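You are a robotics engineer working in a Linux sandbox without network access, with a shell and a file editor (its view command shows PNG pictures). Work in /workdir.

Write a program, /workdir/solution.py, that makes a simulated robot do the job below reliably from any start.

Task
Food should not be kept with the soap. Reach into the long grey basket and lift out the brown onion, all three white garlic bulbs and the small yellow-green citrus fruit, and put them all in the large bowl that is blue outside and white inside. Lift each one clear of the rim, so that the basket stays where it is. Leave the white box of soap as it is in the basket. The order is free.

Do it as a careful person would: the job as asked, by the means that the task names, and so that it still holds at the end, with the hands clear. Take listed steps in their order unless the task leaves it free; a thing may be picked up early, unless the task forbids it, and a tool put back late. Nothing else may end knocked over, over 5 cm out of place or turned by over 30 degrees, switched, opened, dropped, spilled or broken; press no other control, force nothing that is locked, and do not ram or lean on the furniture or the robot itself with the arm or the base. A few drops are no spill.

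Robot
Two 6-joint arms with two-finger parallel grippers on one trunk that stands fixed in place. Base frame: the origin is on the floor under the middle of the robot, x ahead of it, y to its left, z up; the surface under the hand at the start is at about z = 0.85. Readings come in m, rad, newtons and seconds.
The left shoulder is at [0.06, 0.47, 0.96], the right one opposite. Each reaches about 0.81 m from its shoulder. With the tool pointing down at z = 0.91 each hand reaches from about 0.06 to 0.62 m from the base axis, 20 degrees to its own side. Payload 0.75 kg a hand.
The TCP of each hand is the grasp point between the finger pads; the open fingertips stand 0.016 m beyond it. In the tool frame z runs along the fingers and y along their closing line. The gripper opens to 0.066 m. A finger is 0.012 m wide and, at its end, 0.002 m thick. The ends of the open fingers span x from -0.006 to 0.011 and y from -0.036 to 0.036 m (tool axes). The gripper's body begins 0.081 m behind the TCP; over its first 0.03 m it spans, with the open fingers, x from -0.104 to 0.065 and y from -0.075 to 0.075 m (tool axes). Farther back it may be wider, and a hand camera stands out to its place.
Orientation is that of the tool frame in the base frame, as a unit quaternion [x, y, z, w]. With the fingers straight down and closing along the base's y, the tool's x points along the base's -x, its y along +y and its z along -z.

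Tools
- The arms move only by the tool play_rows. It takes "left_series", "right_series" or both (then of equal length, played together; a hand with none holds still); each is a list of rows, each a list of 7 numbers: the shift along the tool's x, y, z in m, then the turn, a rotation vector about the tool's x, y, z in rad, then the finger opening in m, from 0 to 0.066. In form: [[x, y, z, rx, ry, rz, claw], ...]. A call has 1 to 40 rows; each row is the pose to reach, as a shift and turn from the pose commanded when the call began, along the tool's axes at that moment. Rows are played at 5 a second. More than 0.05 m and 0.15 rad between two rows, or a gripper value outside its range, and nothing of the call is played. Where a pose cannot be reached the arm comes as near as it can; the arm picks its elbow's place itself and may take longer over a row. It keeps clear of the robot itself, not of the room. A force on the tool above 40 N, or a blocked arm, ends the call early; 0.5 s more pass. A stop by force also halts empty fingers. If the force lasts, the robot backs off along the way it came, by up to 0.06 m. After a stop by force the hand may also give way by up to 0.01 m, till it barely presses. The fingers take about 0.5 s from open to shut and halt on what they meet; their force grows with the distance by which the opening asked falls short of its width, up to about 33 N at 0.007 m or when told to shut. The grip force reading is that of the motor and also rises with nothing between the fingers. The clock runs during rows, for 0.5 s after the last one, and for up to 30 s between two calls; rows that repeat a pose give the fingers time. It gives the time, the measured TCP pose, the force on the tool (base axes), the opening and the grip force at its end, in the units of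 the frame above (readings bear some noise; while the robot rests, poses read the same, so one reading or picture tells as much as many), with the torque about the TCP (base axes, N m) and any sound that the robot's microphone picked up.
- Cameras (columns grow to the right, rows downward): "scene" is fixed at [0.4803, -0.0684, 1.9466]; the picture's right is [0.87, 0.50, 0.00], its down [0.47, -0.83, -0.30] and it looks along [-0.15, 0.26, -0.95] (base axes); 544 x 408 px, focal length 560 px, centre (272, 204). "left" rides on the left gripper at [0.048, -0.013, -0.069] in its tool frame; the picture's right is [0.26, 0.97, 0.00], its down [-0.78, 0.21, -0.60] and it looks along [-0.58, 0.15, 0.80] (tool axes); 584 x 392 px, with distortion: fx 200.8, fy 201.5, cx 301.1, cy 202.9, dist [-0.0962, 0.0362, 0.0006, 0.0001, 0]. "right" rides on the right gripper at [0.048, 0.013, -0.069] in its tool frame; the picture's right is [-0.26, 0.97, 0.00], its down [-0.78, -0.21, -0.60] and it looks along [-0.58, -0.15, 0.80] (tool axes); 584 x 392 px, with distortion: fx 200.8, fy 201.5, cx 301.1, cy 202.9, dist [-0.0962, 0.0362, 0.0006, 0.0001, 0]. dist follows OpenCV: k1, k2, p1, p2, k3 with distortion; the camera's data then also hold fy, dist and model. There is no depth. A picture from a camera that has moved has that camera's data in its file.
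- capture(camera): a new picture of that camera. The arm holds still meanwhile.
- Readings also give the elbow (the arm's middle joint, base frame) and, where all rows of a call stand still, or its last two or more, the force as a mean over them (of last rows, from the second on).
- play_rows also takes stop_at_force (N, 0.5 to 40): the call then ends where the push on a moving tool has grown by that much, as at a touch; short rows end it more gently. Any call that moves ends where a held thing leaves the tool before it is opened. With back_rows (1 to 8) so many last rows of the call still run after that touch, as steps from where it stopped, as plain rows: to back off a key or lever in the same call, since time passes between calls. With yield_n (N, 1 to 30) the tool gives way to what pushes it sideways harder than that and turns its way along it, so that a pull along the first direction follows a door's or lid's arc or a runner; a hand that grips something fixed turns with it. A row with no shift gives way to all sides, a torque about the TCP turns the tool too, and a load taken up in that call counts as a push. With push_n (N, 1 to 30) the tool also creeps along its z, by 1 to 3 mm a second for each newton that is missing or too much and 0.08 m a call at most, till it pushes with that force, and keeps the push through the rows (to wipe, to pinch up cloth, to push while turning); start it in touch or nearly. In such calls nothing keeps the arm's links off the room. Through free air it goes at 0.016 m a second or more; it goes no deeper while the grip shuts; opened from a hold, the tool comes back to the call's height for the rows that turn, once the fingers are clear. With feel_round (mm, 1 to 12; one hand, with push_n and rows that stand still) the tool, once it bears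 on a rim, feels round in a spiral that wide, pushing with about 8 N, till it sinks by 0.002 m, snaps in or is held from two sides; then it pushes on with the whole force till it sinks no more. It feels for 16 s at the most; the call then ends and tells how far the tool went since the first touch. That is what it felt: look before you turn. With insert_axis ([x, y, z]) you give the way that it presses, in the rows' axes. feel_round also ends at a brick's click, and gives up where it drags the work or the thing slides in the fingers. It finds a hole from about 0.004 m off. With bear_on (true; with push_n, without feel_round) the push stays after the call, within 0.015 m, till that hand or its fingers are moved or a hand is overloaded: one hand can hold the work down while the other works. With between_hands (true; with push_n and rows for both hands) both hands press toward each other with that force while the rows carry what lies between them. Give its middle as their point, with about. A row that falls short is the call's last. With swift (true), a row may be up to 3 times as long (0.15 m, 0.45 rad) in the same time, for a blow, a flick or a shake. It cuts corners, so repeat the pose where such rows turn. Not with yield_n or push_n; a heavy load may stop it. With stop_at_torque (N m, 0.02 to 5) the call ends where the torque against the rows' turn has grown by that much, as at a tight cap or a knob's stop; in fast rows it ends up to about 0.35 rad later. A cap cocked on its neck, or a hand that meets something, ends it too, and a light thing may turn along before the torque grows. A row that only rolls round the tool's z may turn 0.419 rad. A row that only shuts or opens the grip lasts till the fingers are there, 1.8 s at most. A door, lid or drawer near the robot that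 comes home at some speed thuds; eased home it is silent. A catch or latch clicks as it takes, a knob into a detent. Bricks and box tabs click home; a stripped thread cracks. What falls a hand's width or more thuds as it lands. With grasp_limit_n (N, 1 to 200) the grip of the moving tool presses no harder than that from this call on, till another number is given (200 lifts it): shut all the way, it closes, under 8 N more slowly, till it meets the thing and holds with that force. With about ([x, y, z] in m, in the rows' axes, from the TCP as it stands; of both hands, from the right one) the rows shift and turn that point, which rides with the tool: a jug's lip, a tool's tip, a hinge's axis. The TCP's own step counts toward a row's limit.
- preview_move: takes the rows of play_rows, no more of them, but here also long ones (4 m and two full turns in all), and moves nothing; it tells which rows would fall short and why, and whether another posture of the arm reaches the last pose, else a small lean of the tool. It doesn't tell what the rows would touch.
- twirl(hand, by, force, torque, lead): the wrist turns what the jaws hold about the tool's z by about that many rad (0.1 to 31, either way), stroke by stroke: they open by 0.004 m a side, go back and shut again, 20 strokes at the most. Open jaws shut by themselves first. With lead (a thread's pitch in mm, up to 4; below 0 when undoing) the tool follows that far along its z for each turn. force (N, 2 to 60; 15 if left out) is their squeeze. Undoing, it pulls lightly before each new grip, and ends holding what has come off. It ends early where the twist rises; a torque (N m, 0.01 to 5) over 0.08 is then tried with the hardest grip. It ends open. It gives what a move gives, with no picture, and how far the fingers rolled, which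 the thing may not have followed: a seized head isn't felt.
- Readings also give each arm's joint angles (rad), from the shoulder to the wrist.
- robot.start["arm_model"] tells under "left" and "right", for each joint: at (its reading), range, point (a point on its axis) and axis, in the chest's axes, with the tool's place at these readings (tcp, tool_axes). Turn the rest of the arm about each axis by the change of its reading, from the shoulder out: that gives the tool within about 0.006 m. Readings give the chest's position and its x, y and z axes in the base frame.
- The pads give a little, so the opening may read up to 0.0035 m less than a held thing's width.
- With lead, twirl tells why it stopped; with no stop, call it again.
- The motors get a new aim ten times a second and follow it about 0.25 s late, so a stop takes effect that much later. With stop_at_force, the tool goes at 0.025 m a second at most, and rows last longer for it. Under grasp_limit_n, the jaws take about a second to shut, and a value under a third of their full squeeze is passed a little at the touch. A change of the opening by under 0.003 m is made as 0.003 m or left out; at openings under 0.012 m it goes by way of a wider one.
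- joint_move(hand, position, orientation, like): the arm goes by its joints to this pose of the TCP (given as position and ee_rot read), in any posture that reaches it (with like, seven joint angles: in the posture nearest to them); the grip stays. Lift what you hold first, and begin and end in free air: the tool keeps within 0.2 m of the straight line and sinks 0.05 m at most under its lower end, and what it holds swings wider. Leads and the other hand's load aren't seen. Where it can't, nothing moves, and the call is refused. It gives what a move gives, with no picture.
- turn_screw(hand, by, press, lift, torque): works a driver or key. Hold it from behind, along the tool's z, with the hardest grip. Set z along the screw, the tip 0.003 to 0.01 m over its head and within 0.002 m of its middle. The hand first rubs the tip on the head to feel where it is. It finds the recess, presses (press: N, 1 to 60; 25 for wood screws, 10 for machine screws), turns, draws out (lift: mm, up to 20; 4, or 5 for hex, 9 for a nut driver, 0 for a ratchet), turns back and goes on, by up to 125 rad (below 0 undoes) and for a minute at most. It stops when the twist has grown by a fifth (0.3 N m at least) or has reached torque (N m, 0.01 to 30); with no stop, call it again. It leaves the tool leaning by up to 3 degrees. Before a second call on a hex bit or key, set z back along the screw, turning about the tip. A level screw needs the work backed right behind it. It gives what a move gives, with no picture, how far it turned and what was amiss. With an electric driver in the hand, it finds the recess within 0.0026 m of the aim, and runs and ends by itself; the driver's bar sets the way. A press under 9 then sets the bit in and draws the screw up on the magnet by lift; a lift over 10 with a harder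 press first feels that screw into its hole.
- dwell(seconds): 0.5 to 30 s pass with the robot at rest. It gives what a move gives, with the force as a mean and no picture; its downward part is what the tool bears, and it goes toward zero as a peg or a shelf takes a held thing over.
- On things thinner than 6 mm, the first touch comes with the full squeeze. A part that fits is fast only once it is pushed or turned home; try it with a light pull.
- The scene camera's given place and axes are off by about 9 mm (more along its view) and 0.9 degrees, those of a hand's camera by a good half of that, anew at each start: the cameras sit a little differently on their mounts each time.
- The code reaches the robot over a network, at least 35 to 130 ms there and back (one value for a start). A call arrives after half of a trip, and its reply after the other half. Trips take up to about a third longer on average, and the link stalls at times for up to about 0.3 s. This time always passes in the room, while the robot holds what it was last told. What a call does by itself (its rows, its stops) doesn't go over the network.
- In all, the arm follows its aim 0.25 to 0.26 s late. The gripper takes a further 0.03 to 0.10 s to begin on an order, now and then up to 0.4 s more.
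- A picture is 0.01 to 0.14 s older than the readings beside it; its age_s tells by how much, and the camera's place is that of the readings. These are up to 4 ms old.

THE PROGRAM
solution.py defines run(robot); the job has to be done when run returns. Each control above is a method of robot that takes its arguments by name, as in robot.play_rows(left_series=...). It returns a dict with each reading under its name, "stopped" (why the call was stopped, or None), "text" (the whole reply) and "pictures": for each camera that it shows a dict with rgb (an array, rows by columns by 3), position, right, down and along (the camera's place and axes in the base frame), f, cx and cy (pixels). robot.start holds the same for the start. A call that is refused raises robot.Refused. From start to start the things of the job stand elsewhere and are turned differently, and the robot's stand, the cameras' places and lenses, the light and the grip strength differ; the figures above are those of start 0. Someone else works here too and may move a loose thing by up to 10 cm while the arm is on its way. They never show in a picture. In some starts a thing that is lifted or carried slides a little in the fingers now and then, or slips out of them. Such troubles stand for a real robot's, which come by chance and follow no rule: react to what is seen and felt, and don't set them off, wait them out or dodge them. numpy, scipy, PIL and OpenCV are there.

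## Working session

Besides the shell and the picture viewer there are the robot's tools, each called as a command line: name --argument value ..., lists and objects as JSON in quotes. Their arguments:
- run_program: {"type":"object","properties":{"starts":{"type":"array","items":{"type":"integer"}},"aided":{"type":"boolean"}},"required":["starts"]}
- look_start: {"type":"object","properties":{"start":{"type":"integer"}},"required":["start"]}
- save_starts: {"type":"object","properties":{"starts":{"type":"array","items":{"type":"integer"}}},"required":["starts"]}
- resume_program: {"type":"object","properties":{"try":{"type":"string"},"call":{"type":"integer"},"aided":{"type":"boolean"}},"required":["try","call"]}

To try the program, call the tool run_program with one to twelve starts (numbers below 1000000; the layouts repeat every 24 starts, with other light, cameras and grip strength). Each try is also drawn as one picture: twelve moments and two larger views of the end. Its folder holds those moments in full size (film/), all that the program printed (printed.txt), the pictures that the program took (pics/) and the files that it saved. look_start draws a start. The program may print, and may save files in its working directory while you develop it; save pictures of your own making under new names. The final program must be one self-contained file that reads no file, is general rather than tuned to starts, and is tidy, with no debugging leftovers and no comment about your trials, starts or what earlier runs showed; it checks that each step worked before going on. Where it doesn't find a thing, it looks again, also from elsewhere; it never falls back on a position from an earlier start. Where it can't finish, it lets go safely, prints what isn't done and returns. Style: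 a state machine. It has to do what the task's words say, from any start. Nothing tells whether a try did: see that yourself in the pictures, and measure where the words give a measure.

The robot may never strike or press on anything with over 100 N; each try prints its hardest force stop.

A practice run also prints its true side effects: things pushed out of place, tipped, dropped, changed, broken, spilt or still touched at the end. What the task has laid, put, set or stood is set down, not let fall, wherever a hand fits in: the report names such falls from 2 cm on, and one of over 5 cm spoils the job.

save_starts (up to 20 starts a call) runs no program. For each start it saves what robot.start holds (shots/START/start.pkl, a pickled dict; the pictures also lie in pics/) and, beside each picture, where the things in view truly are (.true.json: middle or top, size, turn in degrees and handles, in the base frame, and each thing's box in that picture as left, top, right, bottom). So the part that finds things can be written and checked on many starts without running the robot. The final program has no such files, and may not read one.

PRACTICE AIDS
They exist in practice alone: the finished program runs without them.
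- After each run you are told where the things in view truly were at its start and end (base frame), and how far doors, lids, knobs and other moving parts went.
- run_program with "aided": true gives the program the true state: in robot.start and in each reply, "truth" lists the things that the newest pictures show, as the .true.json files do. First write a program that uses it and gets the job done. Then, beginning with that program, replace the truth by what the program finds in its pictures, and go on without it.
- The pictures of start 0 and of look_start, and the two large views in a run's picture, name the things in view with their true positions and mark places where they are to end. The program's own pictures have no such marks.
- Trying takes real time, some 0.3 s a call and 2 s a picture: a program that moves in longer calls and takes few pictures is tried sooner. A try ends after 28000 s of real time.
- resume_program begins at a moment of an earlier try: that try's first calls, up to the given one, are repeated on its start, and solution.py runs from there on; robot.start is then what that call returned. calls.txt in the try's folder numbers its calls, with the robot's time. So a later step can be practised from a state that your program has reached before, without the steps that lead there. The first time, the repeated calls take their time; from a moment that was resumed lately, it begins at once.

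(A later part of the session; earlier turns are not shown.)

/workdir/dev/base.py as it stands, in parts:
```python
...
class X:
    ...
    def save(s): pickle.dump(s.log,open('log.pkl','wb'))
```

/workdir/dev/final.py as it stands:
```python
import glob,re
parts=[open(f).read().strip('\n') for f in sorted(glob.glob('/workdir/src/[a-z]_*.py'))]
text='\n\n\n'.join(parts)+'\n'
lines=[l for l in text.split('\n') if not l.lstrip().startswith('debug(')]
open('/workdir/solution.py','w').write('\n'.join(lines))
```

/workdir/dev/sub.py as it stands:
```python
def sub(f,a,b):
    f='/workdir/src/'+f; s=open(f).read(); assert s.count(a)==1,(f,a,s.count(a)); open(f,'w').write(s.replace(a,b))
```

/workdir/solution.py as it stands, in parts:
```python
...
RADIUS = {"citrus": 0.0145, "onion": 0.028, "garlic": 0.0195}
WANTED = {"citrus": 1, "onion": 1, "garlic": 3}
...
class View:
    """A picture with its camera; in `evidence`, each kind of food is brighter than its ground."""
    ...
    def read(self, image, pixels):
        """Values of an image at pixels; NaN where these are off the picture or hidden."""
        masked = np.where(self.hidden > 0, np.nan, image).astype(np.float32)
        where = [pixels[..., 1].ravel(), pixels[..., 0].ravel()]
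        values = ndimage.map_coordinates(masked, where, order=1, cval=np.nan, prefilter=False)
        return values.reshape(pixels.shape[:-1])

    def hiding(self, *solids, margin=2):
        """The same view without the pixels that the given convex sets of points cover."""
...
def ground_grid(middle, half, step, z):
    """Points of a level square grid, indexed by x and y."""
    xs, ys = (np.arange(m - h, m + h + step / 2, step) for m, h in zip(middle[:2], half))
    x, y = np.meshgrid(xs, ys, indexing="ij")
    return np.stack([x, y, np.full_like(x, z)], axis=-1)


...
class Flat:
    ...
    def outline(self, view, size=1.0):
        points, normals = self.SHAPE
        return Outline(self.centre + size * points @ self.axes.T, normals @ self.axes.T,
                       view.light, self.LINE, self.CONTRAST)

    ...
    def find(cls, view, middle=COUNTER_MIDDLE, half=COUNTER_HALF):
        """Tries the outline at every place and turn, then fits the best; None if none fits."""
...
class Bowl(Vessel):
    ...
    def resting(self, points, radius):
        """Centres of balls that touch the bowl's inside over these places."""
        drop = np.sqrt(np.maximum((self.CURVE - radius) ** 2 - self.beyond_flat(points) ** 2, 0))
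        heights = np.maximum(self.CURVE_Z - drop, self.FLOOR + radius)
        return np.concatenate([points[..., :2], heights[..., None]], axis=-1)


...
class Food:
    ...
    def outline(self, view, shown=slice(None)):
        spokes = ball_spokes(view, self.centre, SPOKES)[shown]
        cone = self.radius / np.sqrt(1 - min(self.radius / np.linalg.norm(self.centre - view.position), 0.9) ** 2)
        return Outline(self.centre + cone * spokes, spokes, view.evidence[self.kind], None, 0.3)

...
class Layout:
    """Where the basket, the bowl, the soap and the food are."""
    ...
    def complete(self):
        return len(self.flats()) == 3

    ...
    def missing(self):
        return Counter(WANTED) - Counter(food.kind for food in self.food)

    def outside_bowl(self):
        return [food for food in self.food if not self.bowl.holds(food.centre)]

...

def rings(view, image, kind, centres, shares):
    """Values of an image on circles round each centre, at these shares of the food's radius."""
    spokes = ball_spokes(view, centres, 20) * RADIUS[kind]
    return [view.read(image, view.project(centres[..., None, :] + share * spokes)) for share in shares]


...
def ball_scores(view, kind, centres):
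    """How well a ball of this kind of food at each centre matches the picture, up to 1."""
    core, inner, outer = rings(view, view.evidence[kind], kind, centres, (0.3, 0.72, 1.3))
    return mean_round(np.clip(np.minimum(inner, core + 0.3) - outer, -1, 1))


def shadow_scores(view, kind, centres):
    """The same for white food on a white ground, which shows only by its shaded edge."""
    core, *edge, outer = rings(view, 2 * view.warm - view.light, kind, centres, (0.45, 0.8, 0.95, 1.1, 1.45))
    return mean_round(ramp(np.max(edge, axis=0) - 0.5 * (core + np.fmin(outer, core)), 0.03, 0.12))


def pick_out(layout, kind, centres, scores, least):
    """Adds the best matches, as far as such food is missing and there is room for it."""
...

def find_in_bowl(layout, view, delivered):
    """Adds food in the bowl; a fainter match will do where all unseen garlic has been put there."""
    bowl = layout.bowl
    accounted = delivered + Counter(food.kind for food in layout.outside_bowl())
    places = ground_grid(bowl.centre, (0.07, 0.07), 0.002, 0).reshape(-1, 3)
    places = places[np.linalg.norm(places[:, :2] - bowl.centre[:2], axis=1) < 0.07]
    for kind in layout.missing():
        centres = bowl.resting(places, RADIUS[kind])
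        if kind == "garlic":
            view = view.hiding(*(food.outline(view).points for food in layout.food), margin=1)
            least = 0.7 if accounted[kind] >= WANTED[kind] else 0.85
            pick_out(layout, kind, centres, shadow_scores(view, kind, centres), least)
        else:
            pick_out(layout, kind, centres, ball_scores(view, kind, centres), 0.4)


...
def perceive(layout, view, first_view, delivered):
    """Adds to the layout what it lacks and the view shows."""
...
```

run_program --starts '[2000,2001,2002,2003,2004,2005,2006,2007,2008,2009,2010,2011]'

```text
start 2000: the program ran to its end; ended at 184 s after 147 calls; force stops 0; side effects: none; picture: runs/037_start2000/film.png
truly, at the start (base frame, m): onion middle [0.336, -0.046, 0.88], turned -93.0 degrees; serving bowl top [0.611, 0.15, 0.858], turned 28.0 degrees; garlic bulb middle [0.309, 0.181, 0.869], turned 1.0 degrees; garlic bulb middle [0.301, 0.11, 0.87], turned -92.0 degrees; garlic bulb middle [0.36, 0.139, 0.871], turned -40.0 degrees; calamansi middle [0.352, 0.021, 0.867], turned -90.0 degrees; grey basket middle [0.33, 0.051, 0.885], turned -90.0 degrees; laundry soap box middle [0.295, 0.011, 0.884], turned -90.0 degrees; serving bowl middle [0.611, 0.15, 0.9], turned 28.0 degrees
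truly, at the end (base frame, m): onion middle [0.616, 0.184, 0.885], turned -161.0 degrees; serving bowl top [0.611, 0.15, 0.858], turned 28.0 degrees; garlic bulb middle [0.652, 0.155, 0.873], turned 126.0 degrees; garlic bulb middle [0.633, 0.119, 0.874], turned -116.0 degrees; garlic bulb middle [0.577, 0.142, 0.875], turned -62.0 degrees; calamansi middle [0.61, 0.147, 0.871], turned -128.0 degrees; grey basket middle [0.33, 0.051, 0.885], turned -90.0 degrees
truly, parts that move: food waste caddy lid turns from 0 (shut) to 108 (open) degrees: -0 at the start, -0 to -0 on the way, -0 at the end; food waste caddy handle turns from -94 (shut) to 94 (open) degrees: -94 at the start, -94 to -94 on the way, -94 at the end
Done: the onion, the three garlic bulbs and the citrus fruit are in the bowl.

start 2001: the program ran to its end; ended at 195 s after 161 calls; force stops 3, the hardest at 40 N; side effects: onion was let fall 2 cm into its place; picture: runs/037_start2001/film.png
truly, at the start (base frame, m): onion middle [0.336, -0.016, 0.88], turned -93.0 degrees; serving bowl top [0.618, 0.011, 0.858], turned 15.0 degrees; garlic bulb middle [0.309, 0.211, 0.869], turned 1.0 degrees; garlic bulb middle [0.301, 0.14, 0.87], turned -92.0 degrees; garlic bulb middle [0.36, 0.169, 0.871], turned -40.0 degrees; calamansi middle [0.352, 0.051, 0.867], turned -90.0 degrees; grey basket middle [0.33, 0.081, 0.885], turned -90.0 degrees; laundry soap box middle [0.295, 0.041, 0.884], turned -90.0 degrees; serving bowl middle [0.618, 0.011, 0.9], turned 15.0 degrees
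truly, at the end (base frame, m): onion middle [0.614, 0.047, 0.885], turned 166.0 degrees; serving bowl top [0.618, 0.011, 0.858], turned 15.0 degrees; garlic bulb middle [0.646, -0.038, 0.881], turned -126.0 degrees; garlic bulb middle [0.609, -0.017, 0.877], turned -118.0 degrees; garlic bulb middle [0.658, 0.026, 0.875], turned -72.0 degrees; calamansi middle [0.646, -0.002, 0.871], turned -97.0 degrees; grey basket middle [0.33, 0.082, 0.885], turned -90.0 degrees
Done: the onion, the three garlic bulbs and the citrus fruit are in the bowl.

start 2002: the program ran to its end; ended at 195 s after 149 calls; force stops 0; side effects: none; picture: runs/037_start2002/film.png
truly, at the start (base frame, m): onion middle [0.386, -0.031, 0.88], turned -93.0 degrees; serving bowl top [0.708, 0.15, 0.858], turned 168.0 degrees; garlic bulb middle [0.359, 0.196, 0.869], turned 1.0 degrees; garlic bulb middle [0.351, 0.125, 0.87], turned -92.0 degrees; garlic bulb middle [0.41, 0.154, 0.871], turned -40.0 degrees; calamansi middle [0.402, 0.036, 0.867], turned -90.0 degrees; grey basket middle [0.38, 0.066, 0.885], turned -90.0 degrees; laundry soap box middle [0.345, 0.026, 0.884], turned -90.0 degrees
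truly, at the end (base frame, m): onion middle [0.738, 0.189, 0.893], turned 102.0 degrees; serving bowl top [0.708, 0.15, 0.858], turned 168.0 degrees; garlic bulb middle [0.708, 0.111, 0.873], turned 12.0 degrees; garlic bulb middle [0.716, 0.15, 0.874], turned -111.0 degrees; garlic bulb middle [0.757, 0.151, 0.878], turned -40.0 degrees; calamansi middle [0.742, 0.121, 0.871], turned -61.0 degrees; grey basket middle [0.38, 0.066, 0.885], turned -90.0 degrees
truly, parts that move: food waste caddy lid turns from 0 (shut) to 108 (open) degrees: -0 at the start, -0 to -0 on the way, -0 at the end; food waste caddy handle turns from -94 (shut) to 94 (open) degrees: -94 at the start, -94 to -94 on the way, -94 at the end; right pan cupboard door turns from 0 (shut) to 90 (open) degrees: 0 at the start, 0 to 0 on the way, 0 at the end; left pan cupboard door turns from 0 (shut) to 90 (open) degrees: 0 at the start, 0 to 0 on the way, 0 at the end
Done: the onion, the three garlic bulbs and the citrus fruit are in the bowl.

start 2003: the program ran to its end; ended at 180 s after 147 calls; force stops 0; side effects: garlic bulb was let fall 2 cm into its place; picture: runs/037_start2003/film.png
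truly, at the start (base frame, m): onion middle [0.476, 0.003, 0.88], turned -93.0 degrees; serving bowl top [0.713, 0.117, 0.858], turned -98.0 degrees; garlic bulb middle [0.449, 0.23, 0.869], turned 1.0 degrees; garlic bulb middle [0.441, 0.159, 0.87], turned -92.0 degrees; garlic bulb middle [0.5, 0.188, 0.871], turned -40.0 degrees; calamansi middle [0.492, 0.07, 0.867], turned -90.0 degrees; grey basket middle [0.47, 0.1, 0.885], turned -90.0 degrees; laundry soap box middle [0.435, 0.06, 0.884], turned -90.0 degrees
truly, at the end (base frame, m): onion middle [0.732, 0.149, 0.889], turned -111.0 degrees; serving bowl top [0.713, 0.117, 0.858], turned -98.0 degrees; garlic bulb middle [0.691, 0.159, 0.873], turned 99.0 degrees; garlic bulb middle [0.758, 0.115, 0.876], turned -131.0 degrees; garlic bulb middle [0.709, 0.113, 0.877], turned -73.0 degrees; calamansi middle [0.728, 0.085, 0.871], turned -21.0 degrees; grey basket middle [0.47, 0.1, 0.885], turned -90.0 degrees
truly, parts that move: food waste caddy lid turns from 0 (shut) to 108 (open) degrees: -0 at the start, -0 to -0 on the way, -0 at the end; right pan cupboard door turns from 0 (shut) to 90 (open) degrees: 0 at the start, 0 to 0 on the way, 0 at the end; left pan cupboard door turns from 0 (shut) to 90 (open) degrees: 0 at the start, 0 to 0 on the way, 0 at the end
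Done: the onion, the three garlic bulbs and the citrus fruit are in the bowl.

start 2004: the program ran to its end; ended at 188 s after 158 calls; force stops 4, the hardest at 40 N; side effects: garlic bulb was let fall 2 cm into its place; picture: runs/037_start2004/film.png
truly, at the start (base frame, m): onion middle [0.407, 0.053, 0.88], turned -93.0 degrees; serving bowl top [0.665, 0.038, 0.858], turned -101.0 degrees; garlic bulb middle [0.38, 0.28, 0.869], turned 1.0 degrees; garlic bulb middle [0.372, 0.209, 0.87], turned -92.0 degrees; garlic bulb middle [0.431, 0.238, 0.871], turned -40.0 degrees; calamansi middle [0.423, 0.12, 0.867], turned -90.0 degrees; grey basket middle [0.401, 0.15, 0.885], turned -90.0 degrees; laundry soap box middle [0.366, 0.11, 0.884], turned -90.0 degrees
truly, at the end (base frame, m): onion middle [0.678, 0.073, 0.887], turned -111.0 degrees; serving bowl top [0.665, 0.038, 0.858], turned -101.0 degrees; garlic bulb middle [0.67, 0.031, 0.878], turned 24.0 degrees; garlic bulb middle [0.71, 0.037, 0.875], turned -94.0 degrees; garlic bulb middle [0.687, -0.003, 0.877], turned -59.0 degrees; calamansi middle [0.648, 0.061, 0.871], turned -140.0 degrees; grey basket middle [0.401, 0.153, 0.885], turned -90.0 degrees; laundry soap box middle [0.367, 0.112, 0.884], turned -90.0 degrees
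Done: the onion, the three garlic bulbs and the citrus fruit are in the bowl.

start 2005: the program ran to its end; ended at 188 s after 151 calls; force stops 3, the hardest at 40 N; side effects: none; picture: runs/037_start2005/film.png
truly, at the start (base frame, m): onion middle [0.336, -0.033, 0.88], turned -93.0 degrees; serving bowl top [0.632, 0.094, 0.858], turned 139.0 degrees; garlic bulb middle [0.309, 0.194, 0.869], turned 1.0 degrees; garlic bulb middle [0.301, 0.123, 0.87], turned -92.0 degrees; garlic bulb middle [0.36, 0.152, 0.871], turned -40.0 degrees; calamansi middle [0.352, 0.034, 0.867], turned -90.0 degrees; grey basket middle [0.33, 0.064, 0.885], turned -90.0 degrees; laundry soap box middle [0.295, 0.024, 0.884], turned -90.0 degrees; serving bowl middle [0.632, 0.094, 0.9], turned 139.0 degrees
truly, at the end (base frame, m): onion middle [0.619, 0.053, 0.885], turned 41.0 degrees; serving bowl top [0.632, 0.094, 0.858], turned 139.0 degrees; garlic bulb middle [0.659, 0.132, 0.874], turned 58.0 degrees; garlic bulb middle [0.614, 0.091, 0.875], turned -117.0 degrees; garlic bulb middle [0.673, 0.07, 0.878], turned -67.0 degrees; calamansi middle [0.646, 0.092, 0.871], turned -124.0 degrees; grey basket middle [0.33, 0.064, 0.885], turned -90.0 degrees
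Done: the onion, the three garlic bulbs and the citrus fruit are in the bowl.

start 2006: the program ran to its end; ended at 190 s after 151 calls; force stops 0; side effects: onion was let fall 2 cm into its place; picture: runs/037_start2006/film.png
truly, at the start (base frame, m): onion middle [0.436, 0.012, 0.88], turned -93.0 degrees; serving bowl top [0.679, 0.061, 0.858], turned 18.0 degrees; garlic bulb middle [0.409, 0.239, 0.869], turned 1.0 degrees; garlic bulb middle [0.401, 0.168, 0.87], turned -92.0 degrees; garlic bulb middle [0.46, 0.197, 0.871], turned -40.0 degrees; calamansi middle [0.452, 0.079, 0.867], turned -90.0 degrees; grey basket middle [0.43, 0.109, 0.885], turned -90.0 degrees; laundry soap box middle [0.395, 0.069, 0.884], turned -90.0 degrees
truly, at the end (base frame, m): onion middle [0.7, 0.099, 0.889], turned -107.0 degrees; serving bowl top [0.679, 0.061, 0.858], turned 18.0 degrees; garlic bulb middle [0.736, 0.075, 0.887], turned 61.0 degrees; garlic bulb middle [0.699, 0.023, 0.875], turned -162.0 degrees; garlic bulb middle [0.686, 0.058, 0.877], turned -39.0 degrees; calamansi middle [0.719, 0.046, 0.871], turned -93.0 degrees; grey basket middle [0.43, 0.109, 0.885], turned -90.0 degrees; laundry soap box middle [0.392, 0.073, 0.884], turned -93.0 degrees
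truly, parts that move: right pan cupboard door turns from 0 (shut) to 90 (open) degrees: 0 at the start, 0 to 0 on the way, 0 at the end; left pan cupboard door turns from 0 (shut) to 90 (open) degrees: 0 at the start, 0 to 0 on the way, 0 at the end
Done: the onion, the three garlic bulbs and the citrus fruit are in the bowl.

start 2007: the program ran to its end; ended at 183 s after 154 calls; force stops 7, the hardest at 40 N; side effects: onion was let fall 2 cm into its place; picture: runs/037_start2007/film.png
truly, at the start (base frame, m): onion middle [0.484, 0.003, 0.88], turned -93.0 degrees; serving bowl top [0.719, 0.167, 0.858], turned -91.0 degrees; garlic bulb middle [0.457, 0.23, 0.869], turned 1.0 degrees; garlic bulb middle [0.449, 0.159, 0.87], turned -92.0 degrees; garlic bulb middle [0.508, 0.188, 0.871], turned -40.0 degrees; calamansi middle [0.5, 0.07, 0.867], turned -90.0 degrees; grey basket middle [0.478, 0.1, 0.885], turned -90.0 degrees; laundry soap box middle [0.443, 0.06, 0.884], turned -90.0 degrees
truly, at the end (base frame, m): onion middle [0.679, 0.196, 0.884], turned -117.0 degrees; serving bowl top [0.719, 0.167, 0.858], turned -91.0 degrees; garlic bulb middle [0.733, 0.171, 0.873], turned 100.0 degrees; garlic bulb middle [0.729, 0.131, 0.874], turned -86.0 degrees; garlic bulb middle [0.752, 0.201, 0.878], turned -76.0 degrees; calamansi middle [0.759, 0.147, 0.871], turned -105.0 degrees; grey basket middle [0.478, 0.101, 0.885], turned -90.0 degrees
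truly, parts that move: food waste caddy lid turns from 0 (shut) to 108 (open) degrees: -0 at the start, -0 to -0 on the way, -0 at the end; food waste caddy handle turns from -94 (shut) to 94 (open) degrees: -94 at the start, -94 to -94 on the way, -94 at the end; right pan cupboard door turns from 0 (shut) to 90 (open) degrees: 0 at the start, 0 to 0 on the way, 0 at the end; left pan cupboard door turns from 0 (shut) to 90 (open) degrees: 0 at the start, 0 to 0 on the way, 0 at the end
Done: the onion, the three garlic bulbs and the citrus fruit are in the bowl.

start 2008: the program ran to its end; ended at 178 s after 148 calls; force stops 0; side effects: none; picture: runs/037_start2008/film.png
truly, at the start (base frame, m): onion middle [0.336, 0.102, 0.88], turned -93.0 degrees; serving bowl top [0.601, 0.127, 0.858], turned 164.0 degrees; garlic bulb middle [0.309, 0.329, 0.869], turned 1.0 degrees; garlic bulb middle [0.301, 0.258, 0.87], turned -92.0 degrees; garlic bulb middle [0.36, 0.287, 0.871], turned -40.0 degrees; calamansi middle [0.352, 0.169, 0.867], turned -90.0 degrees; grey basket middle [0.33, 0.199, 0.885], turned -90.0 degrees; laundry soap box middle [0.295, 0.159, 0.884], turned -90.0 degrees
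truly, at the end (base frame, m): onion middle [0.62, 0.156, 0.886], turned -164.0 degrees; serving bowl top [0.601, 0.127, 0.858], turned 164.0 degrees; garlic bulb middle [0.556, 0.127, 0.878], turned 75.0 degrees; garlic bulb middle [0.591, 0.11, 0.874], turned -125.0 degrees; garlic bulb middle [0.635, 0.112, 0.875], turned -39.0 degrees; calamansi middle [0.582, 0.143, 0.871], turned -100.0 degrees; grey basket middle [0.33, 0.199, 0.885], turned -90.0 degrees; laundry soap box middle [0.294, 0.161, 0.884], turned -91.0 degrees
truly, parts that move: food waste caddy lid turns from 0 (shut) to 108 (open) degrees: -0 at the start, -0 to -0 on the way, -0 at the end; food waste caddy handle turns from -94 (shut) to 94 (open) degrees: -94 at the start, -94 to -94 on the way, -94 at the end
Done: the onion, the three garlic bulbs and the citrus fruit are in the bowl.

start 2009: the program ran to its end; ended at 196 s after 147 calls; force stops 0; side effects: none; picture: runs/037_start2009/film.png
truly, at the start (base frame, m): onion middle [0.336, -0.054, 0.88], turned -93.0 degrees; serving bowl top [0.618, 0.093, 0.858], turned -143.0 degrees; garlic bulb middle [0.309, 0.173, 0.869], turned 1.0 degrees; garlic bulb middle [0.301, 0.102, 0.87], turned -92.0 degrees; garlic bulb middle [0.36, 0.131, 0.871], turned -40.0 degrees; calamansi middle [0.352, 0.013, 0.867], turned -90.0 degrees; grey basket middle [0.33, 0.043, 0.885], turned -90.0 degrees; laundry soap box middle [0.295, 0.003, 0.884], turned -90.0 degrees; serving bowl middle [0.618, 0.093, 0.9], turned -143.0 degrees
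truly, at the end (base frame, m): onion middle [0.614, 0.13, 0.885], turned 77.0 degrees; serving bowl top [0.618, 0.093, 0.858], turned -143.0 degrees; garlic bulb middle [0.576, 0.072, 0.875], turned -96.0 degrees; garlic bulb middle [0.617, 0.083, 0.874], turned -93.0 degrees; garlic bulb middle [0.661, 0.073, 0.878], turned -69.0 degrees; calamansi middle [0.647, 0.104, 0.871], turned -118.0 degrees; grey basket middle [0.33, 0.043, 0.885], turned -90.0 degrees
truly, parts that move: right pan cupboard door turns from 0 (shut) to 90 (open) degrees: 0 at the start, 0 to 0 on the way, 0 at the end
Done: the onion, the three garlic bulbs and the citrus fruit are in the bowl.

start 2010: the program ran to its end; ended at 241 s after 208 calls; force stops 0; side effects: none; picture: runs/037_start2010/film.png
truly, at the start (base frame, m): onion middle [0.336, -0.116, 0.88], turned -93.0 degrees; serving bowl top [0.611, 0.001, 0.858], turned 159.0 degrees; garlic bulb middle [0.309, 0.111, 0.869], turned 1.0 degrees; garlic bulb middle [0.301, 0.04, 0.87], turned -92.0 degrees; garlic bulb middle [0.36, 0.069, 0.871], turned -40.0 degrees; calamansi middle [0.352, -0.05, 0.867], turned -90.0 degrees; grey basket middle [0.33, -0.019, 0.885], turned -90.0 degrees; laundry soap box middle [0.295, -0.059, 0.884], turned -90.0 degrees; serving bowl middle [0.611, 0.001, 0.9], turned 159.0 degrees
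truly, at the end (base frame, m): onion middle [0.618, 0.009, 0.9], turned 128.0 degrees; serving bowl top [0.611, 0.001, 0.858], turned 159.0 degrees; garlic bulb middle [0.605, -0.026, 0.873], turned 30.0 degrees; garlic bulb middle [0.599, 0.044, 0.876], turned 126.0 degrees; garlic bulb middle [0.651, -0.007, 0.878], turned -7.0 degrees; calamansi middle [0.634, 0.038, 0.871], turned -65.0 degrees; grey basket middle [0.33, -0.019, 0.885], turned -90.0 degrees; laundry soap box middle [0.295, -0.059, 0.884], turned -90.0 degrees
truly, parts that move: right pan cupboard door turns from 0 (shut) to 90 (open) degrees: 0 at the start, 0 to 0 on the way, 0 at the end; food waste caddy lid turns from 0 (shut) to 108 (open) degrees: -0 at the start, -0 to -0 on the way, -0 at the end
Not done; not seen in the bowl: citrus

start 2011: the program ran to its end; ended at 190 s after 151 calls; force stops 4, the hardest at 40 N; side effects: none; picture: runs/037_start2011/film.png
truly, at the start (base frame, m): onion middle [0.336, -0.033, 0.88], turned -93.0 degrees; serving bowl top [0.658, 0.091, 0.858], turned -105.0 degrees; garlic bulb middle [0.309, 0.194, 0.869], turned 1.0 degrees; garlic bulb middle [0.301, 0.123, 0.87], turned -92.0 degrees; garlic bulb middle [0.36, 0.152, 0.871], turned -40.0 degrees; calamansi middle [0.352, 0.033, 0.867], turned -90.0 degrees; grey basket middle [0.33, 0.064, 0.885], turned -90.0 degrees; laundry soap box middle [0.295, 0.024, 0.884], turned -90.0 degrees
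truly, at the end (base frame, m): onion middle [0.701, 0.055, 0.896], turned 76.0 degrees; serving bowl top [0.658, 0.091, 0.858], turned -105.0 degrees; garlic bulb middle [0.647, 0.086, 0.879], turned -104.0 degrees; garlic bulb middle [0.664, 0.058, 0.874], turned -89.0 degrees; garlic bulb middle [0.684, 0.113, 0.875], turned -49.0 degrees; calamansi middle [0.691, 0.085, 0.871], turned -107.0 degrees; grey basket middle [0.33, 0.066, 0.885], turned -90.0 degrees
Done: the onion, the three garlic bulbs and the citrus fruit are in the bowl.
```

View /workdir/runs/037_start2010/film.png

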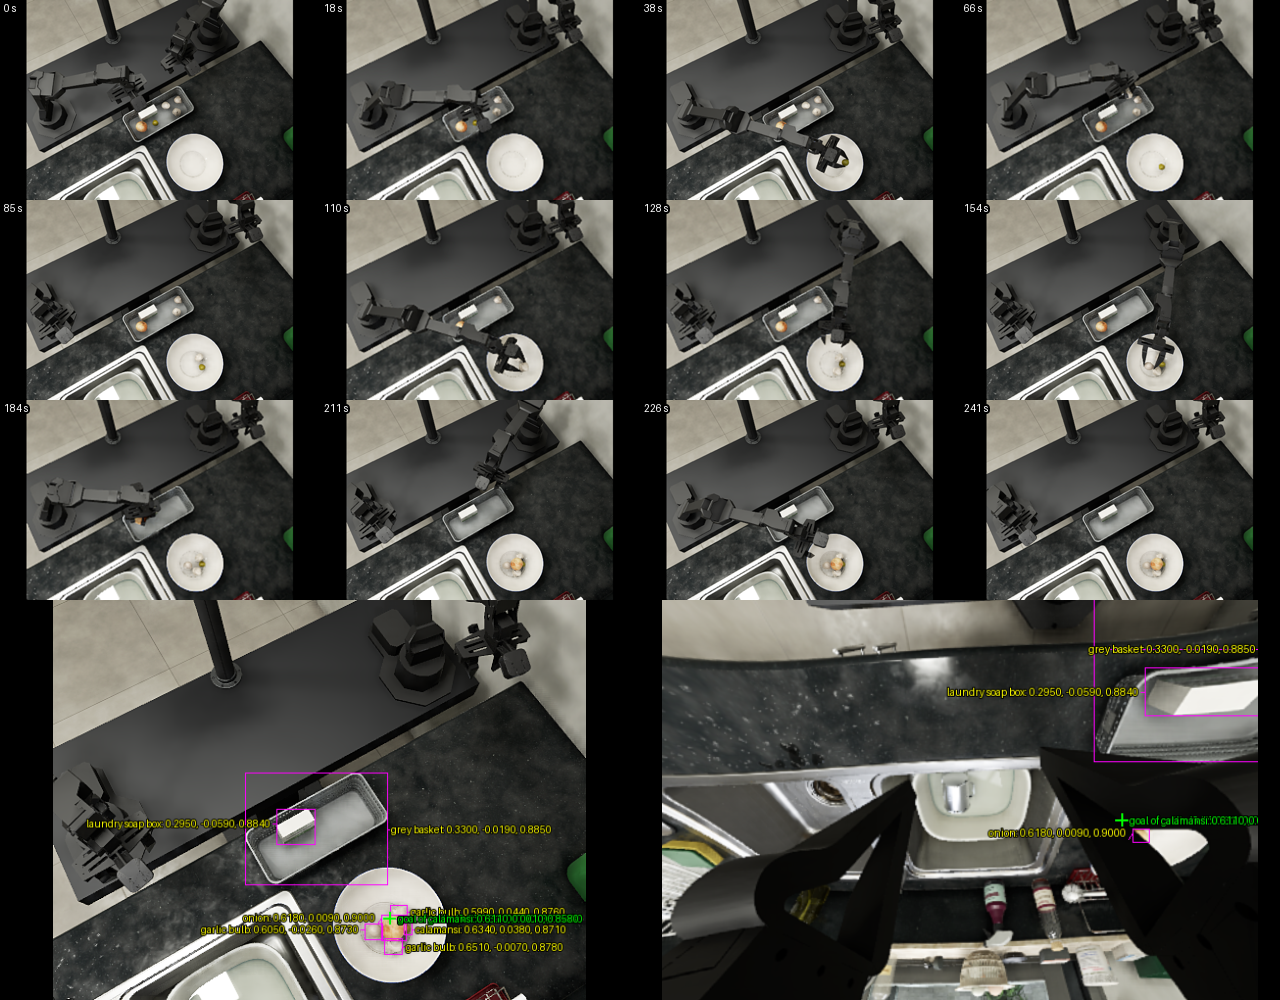

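```bash
cd /workdir && ls runs/037_start2010/pics | grep png | tail -30; tail -80 runs/037_start2010/calls.txt | cut -c1-120
```

```text
144_left.png
148_scene.png
156_scene.png
160_right.png
163_right.png
166_right.png
168_right.png
176_right.png
179_scene.png
186_scene.png
189_scene.png
190_left.png
193_scene.png
194_left.png
197_scene.png
198_left.png
201_scene.png
202_left.png
205_scene.png
206_left.png
211_scene.png
212_right.png
215_scene.png
216_right.png
219_scene.png
220_right.png
223_scene.png
224_right.png
227_scene.png
228_right.png
128 157.7 s play_rows
129 159.1 s play_rows
130 160.7 s play_rows
131 163.1 s joint_move
132 164.2 s dwell
133 164.2 s capture
134 168.7 s joint_move
135 169.7 s dwell
136 171.1 s play_rows
137 171.2 s capture
138 173.3 s play_rows
139 173.4 s capture
140 174.6 s play_rows
141 175.8 s play_rows
142 175.8 s capture
143 177.5 s play_rows
144 177.5 s capture
145 179.3 s play_rows
146 180.7 s play_rows
147 182.3 s play_rows
148 184.2 s play_rows
149 186.5 s joint_move
150 187.6 s dwell
151 187.7 s capture
152 190.0 s joint_move
153 191.1 s dwell
154 191.1 s capture
155 192.8 s play_rows
156 194.3 s play_rows
157 195.7 s play_rows
158 197.4 s play_rows
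159 199.7 s joint_move
160 200.8 s dwell
161 200.8 s capture
162 203.7 s joint_move
163 204.8 s dwell
164 204.9 s capture
165 205.1 s capture
166 206.8 s joint_move
167 207.8 s dwell
168 207.9 s capture
169 208.1 s capture
170 210.0 s joint_move
171 211.1 s dwell
172 211.2 s capture
173 211.3 s capture
174 212.8 s joint_move
175 213.8 s dwell
176 213.9 s capture
177 214.1 s capture
178 215.9 s joint_move
179 217.0 s dwell
180 217.1 s capture
181 217.3 s capture
182 219.3 s joint_move
183 220.4 s dwell
184 222.1 s joint_move
185 223.2 s dwell
186 223.3 s capture
187 223.4 s capture
188 225.1 s joint_move
189 226.2 s dwell
190 226.3 s capture
191 226.4 s capture
192 228.6 s joint_move
193 229.6 s dwell
194 229.7 s capture
195 229.9 s capture
196 231.6 s joint_move
197 232.7 s dwell
198 232.7 s capture
199 232.9 s capture
200 234.7 s joint_move
201 235.8 s dwell
202 235.8 s capture
203 236.0 s capture
204 238.1 s joint_move
205 239.2 s dwell
206 240.0 s joint_move
207 241.1 s dwell
```

```bash
cd /workdir && python3 - <<'E'
from PIL import Image
d='runs/037_start2010/pics/'
a=[Image.open(d+n).convert('RGB').crop((285,265,405,385)).resize((480,480),Image.LANCZOS) for n in ('156_scene.png','186_scene.png')]
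b=[Image.open(d+n).convert('RGB') for n in ('190_left.png','194_left.png','212_right.png','216_right.png')]
W=Image.new('RGB',(1168,480+784))
for i,x in enumerate(a): W.paste(x,(i*490,0))
for i,x in enumerate(b): W.paste(x,((i%2)*584,480+(i//2)*392))
W.save('view/end2010.png')
E
```

```text
(no output)
```

View /workdir/view/end2010.png

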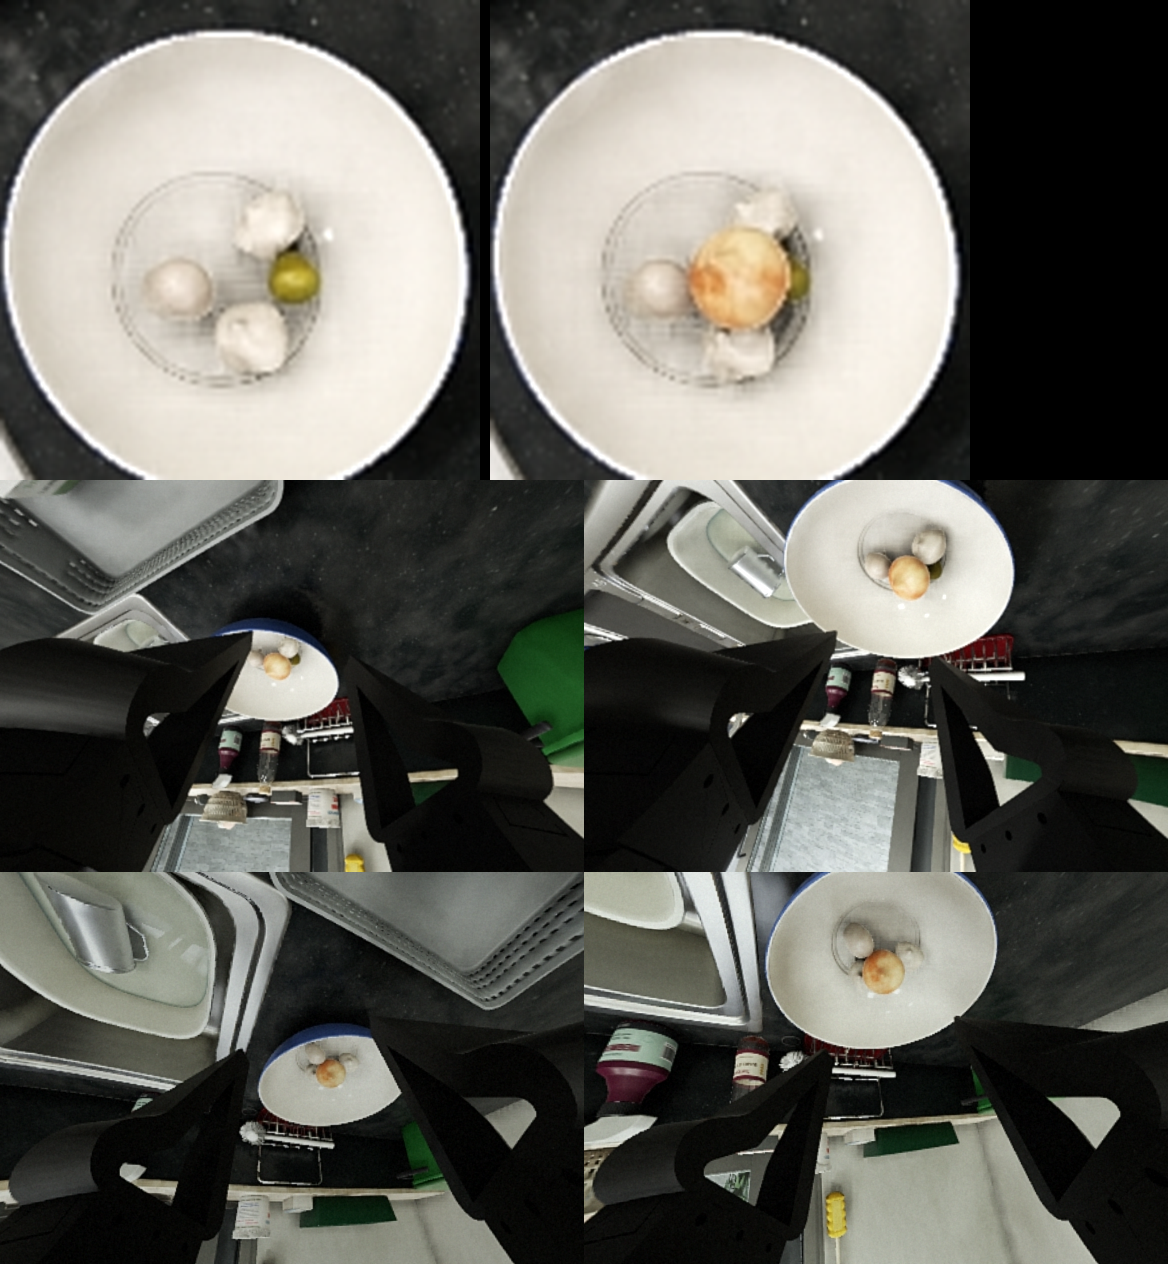

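```bash
cd /workdir && cat dev/t_any.py | head -50; ls runs | sed 's/_start.*//' | sort | uniq -c | tail -14 | tr '\n' ' '
```

```text
import sys; sys.path.insert(0,'dev')
from lib import *
import lib,pickle
from multiprocessing import Pool
class R: pass
def one(s):
    st=pickle.load(open(f'shots/{s}/start.pkl','rb')); r=R(); r.start=st; job=Job(r)
    job.take_in(job.first_view); L=job.layout
    if not L.complete() or L.missing(): return []
    rng=np.random.default_rng(s); out=[]
    for k in range(12):
        f=L.food[[0,1,2][k%3]]; old=f.centre.copy()
        for _ in range(500):
            loc=rng.uniform([-.17,-.08,0],[.17,.08,0]); p=L.basket.centre+L.basket.axes@loc; p[2]=old[2]
            # push inside the walls
            for _ in range(60):
                if L.basket.wall(p)>-f.radius:
                    g=np.array([L.basket.wall(p+1e-4*e)-L.basket.wall(p) for e in np.eye(3)[:2]]+[0]); p=p-0.001*unit(g)
            if L.soap.distance(p)>f.radius and all(np.linalg.norm(o.centre-p)>o.radius+f.radius for o in L.food if o is not f): break
        f.centre=p; best=None
        for arm in job.arms:
            g=plan_grasp(arm,L,f)
            if g:
                pos=f.centre-g.short*g.axes[:,2]; c=L.clearance(pos+hand_points(g.opening,arm.sign)@g.axes.T,f).min()
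                best=max(best or -9,c)
        out.append((s,f.kind,mm(L.basket.local(p)[:2]),round(float(-L.basket.wall(p)-f.radius)*1e3),round(float(L.soap.distance(p)-f.radius)*1e3),best and round(best*1e3,1))); f.centre=old
    return out
if __name__=='__main__':
    with Pool(2) as p: out=sum(p.map(one,range(24)),[])
    for kind in WANTED:
        v=[o[-1] for o in out if o[1]==kind]; w=np.array([x for x in v if x is not None])
        print(kind,len(v),'none',len(v)-len(w),'pct',np.percentile(w,[0,10,25,50,75]))
    for o in out:
        if o[-1] is None or o[-1]<-2: print(o)
      2 020       6 021       6 022       6 023       4 024       3 025       3 026      12 027      12 028       3 029       7 034       2 035       3 036      12 037 
```

```bash
cd /workdir && cat > dev/t_sliver.py <<'E'
import sys,glob,json; sys.path.insert(0,'.')
from solution import *
from PIL import Image
from multiprocessing import Pool
def load(p):
    d=json.load(open(p[:-4]+'.json')); d['rgb']=np.array(Image.open(p).convert('RGB')); return View(d)
def one(r):
    p=sorted(glob.glob(r+'/pics/*_scene.png'))
    if not p: return None
    v=load(p[-1]); bowl=Bowl.find(v)
    if not bowl: return None
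    places = ground_grid(bowl.centre, (0.07, 0.07), 0.002, 0).reshape(-1, 3)
    places = places[np.linalg.norm(places[:, :2] - bowl.centre[:2], axis=1) < 0.07]
    out=[r[5:]]
    for kind in ('citrus','onion'):
        c=bowl.resting(places,RADIUS[kind]); s=ball_scores(v,kind,c); b=np.argmax(s)
        far=np.linalg.norm(c-c[b],axis=1)>2.2*RADIUS[kind]
        out+=[round(float(s[b]),2),round(float(s[far].max()),2)]
    return out
if __name__=='__main__':
    rs=[r for pre in ('021','022','023','024','027','028','034','037') for r in sorted(glob.glob(f'runs/{pre}_*'))]
    with Pool(2) as p: out=[o for o in p.map(one,rs) if o]
    a=np.array([o[1:] for o in out]); print(len(a)); print(np.percentile(a,[0,5,50,95,100],axis=0))
    for o in sorted(out,key=lambda o:o[1])[:5]: print(o)
E
python3 dev/t_sliver.py; cat runs/037_start2010/pics/186_scene.json
```

```text
65
[[0.    0.    0.    0.   ]
 [0.042 0.    0.126 0.   ]
 [0.95  0.    0.96  0.07 ]
 [0.99  0.    1.    0.14 ]
 [1.    0.    1.    0.17 ]]
['024_start132', 0.0, 0.0, 0.0, 0.0]
['024_start135', 0.0, 0.0, 0.0, 0.0]
['024_start159', 0.0, 0.0, 0.0, 0.0]
['024_start211', 0.0, 0.0, 0.0, 0.0]
['037_start2010', 0.21, 0.0, 0.9, 0.0]
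{"position": [0.6696, -0.2267, 2.171], "right": [0.5071, 0.8619, 0.0], "down": [0.8136, -0.4787, -0.33], "along": [-0.2844, 0.1673, -0.944], "f": 560.5, "cx": 272.0, "cy": 204.0, "age_s": 0.016}
```

```bash
cd /workdir && grep -n "def find_in_bowl" -r src && python3 - <<'E'
import sys,glob; sys.path.insert(0,'dev')
from sub import sub
f=[p for p in glob.glob('src/*.py') if 'def find_in_bowl' in open(p).read()][0].split('/')[1]
sub(f,'''    """Adds food in the bowl; a fainter match will do where all unseen garlic has been put there."""
''','''    """Adds food in the bowl, where it may lie under other food.

    A faint match will do where all the unseen food of its kind has been put there.
    """
''')
sub(f,'''        centres = bowl.resting(places, RADIUS[kind])
        if kind == "garlic":
            view = view.hiding(*(food.outline(view).points for food in layout.food), margin=1)
            least = 0.7 if accounted[kind] >= WANTED[kind] else 0.85
            pick_out(layout, kind, centres, shadow_scores(view, kind, centres), least)
        else:
            pick_out(layout, kind, centres, ball_scores(view, kind, centres), 0.4)
''','''        centres = bowl.resting(places, RADIUS[kind])
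        least = (FAINT_MATCH if accounted[kind] >= WANTED[kind] else CLEAR_MATCH)[kind]
        if kind == "garlic":
            view = view.hiding(*(food.outline(view).points for food in layout.food), margin=1)
            pick_out(layout, kind, centres, shadow_scores(view, kind, centres), least)
        else:
            pick_out(layout, kind, centres, ball_scores(view, kind, centres), least)
''')
sub(f,'''def rings(view''','''CLEAR_MATCH = {"citrus": 0.4, "onion": 0.4, "garlic": 0.85}
FAINT_MATCH = {"citrus": 0.08, "onion": 0.4, "garlic": 0.7}


def rings(view''')
E
python3 dev/final.py; grep -n -B4 -A6 "^CLEAR_MATCH" solution.py
cat > dev/t_end.py <<'E'
import sys,glob,json; sys.path.insert(0,'.'); sys.path.insert(0,'dev')
from solution import *
from t_sliver import load
from multiprocessing import Pool
def one(p):
    v=load(p); L=Layout(); perceive(L,v,v,Counter(WANTED))
    return p, L.complete(), dict(L.missing()), len(L.outside_bowl()), [(f.kind[0],np.round(f.centre*1e3).astype(int).tolist()) for f in L.food]
if __name__=='__main__':
    ps=[sorted(glob.glob(r+'/pics/*_scene.png'))[-1] for pre in ('021','022','023','027','028','034','037') for r in sorted(glob.glob(f'runs/{pre}_*'))]
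    ps.append('runs/037_start2010/pics/186_scene.png')
    with Pool(2) as p: out=p.map(one,ps)
    print(len(out))
    for o in out:
        if not o[1] or o[2] or o[3] or '2010' in o[0]: print(o)
E
python3 dev/t_end.py
```

```text
src/c_things.py:265:def find_in_bowl(layout, view, delivered):
415-
416-
417-# ---------------------------------------------------------------- finding the food
418-
419:CLEAR_MATCH = {"citrus": 0.4, "onion": 0.4, "garlic": 0.85}
420-FAINT_MATCH = {"citrus": 0.08, "onion": 0.4, "garlic": 0.7}
421-
422-
423-def rings(view, image, kind, centres, shares):
424-    """Values of an image on circles round each centre, at these shares of the food's radius."""
425-    spokes = ball_spokes(view, centres, 20) * RADIUS[kind]
62
('runs/034_start1037/pics/191_scene.png', True, {'garlic': 1}, 0, [('c', [739, 90, 876]), ('o', [709, 150, 887]), ('g', [702, 99, 877]), ('g', [709, 66, 882])])
('runs/037_start2010/pics/227_scene.png', True, {}, 0, [('c', [660, 23, 881]), ('o', [638, -10, 886]), ('g', [620, -49, 878]), ('g', [673, -27, 882]), ('g', [615, 21, 880])])
('runs/037_start2010/pics/186_scene.png', True, {}, 0, [('c', [659, 24, 881]), ('o', [638, -11, 886]), ('g', [620, -49, 878]), ('g', [673, -28, 882]), ('g', [615, 21, 880])])
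```

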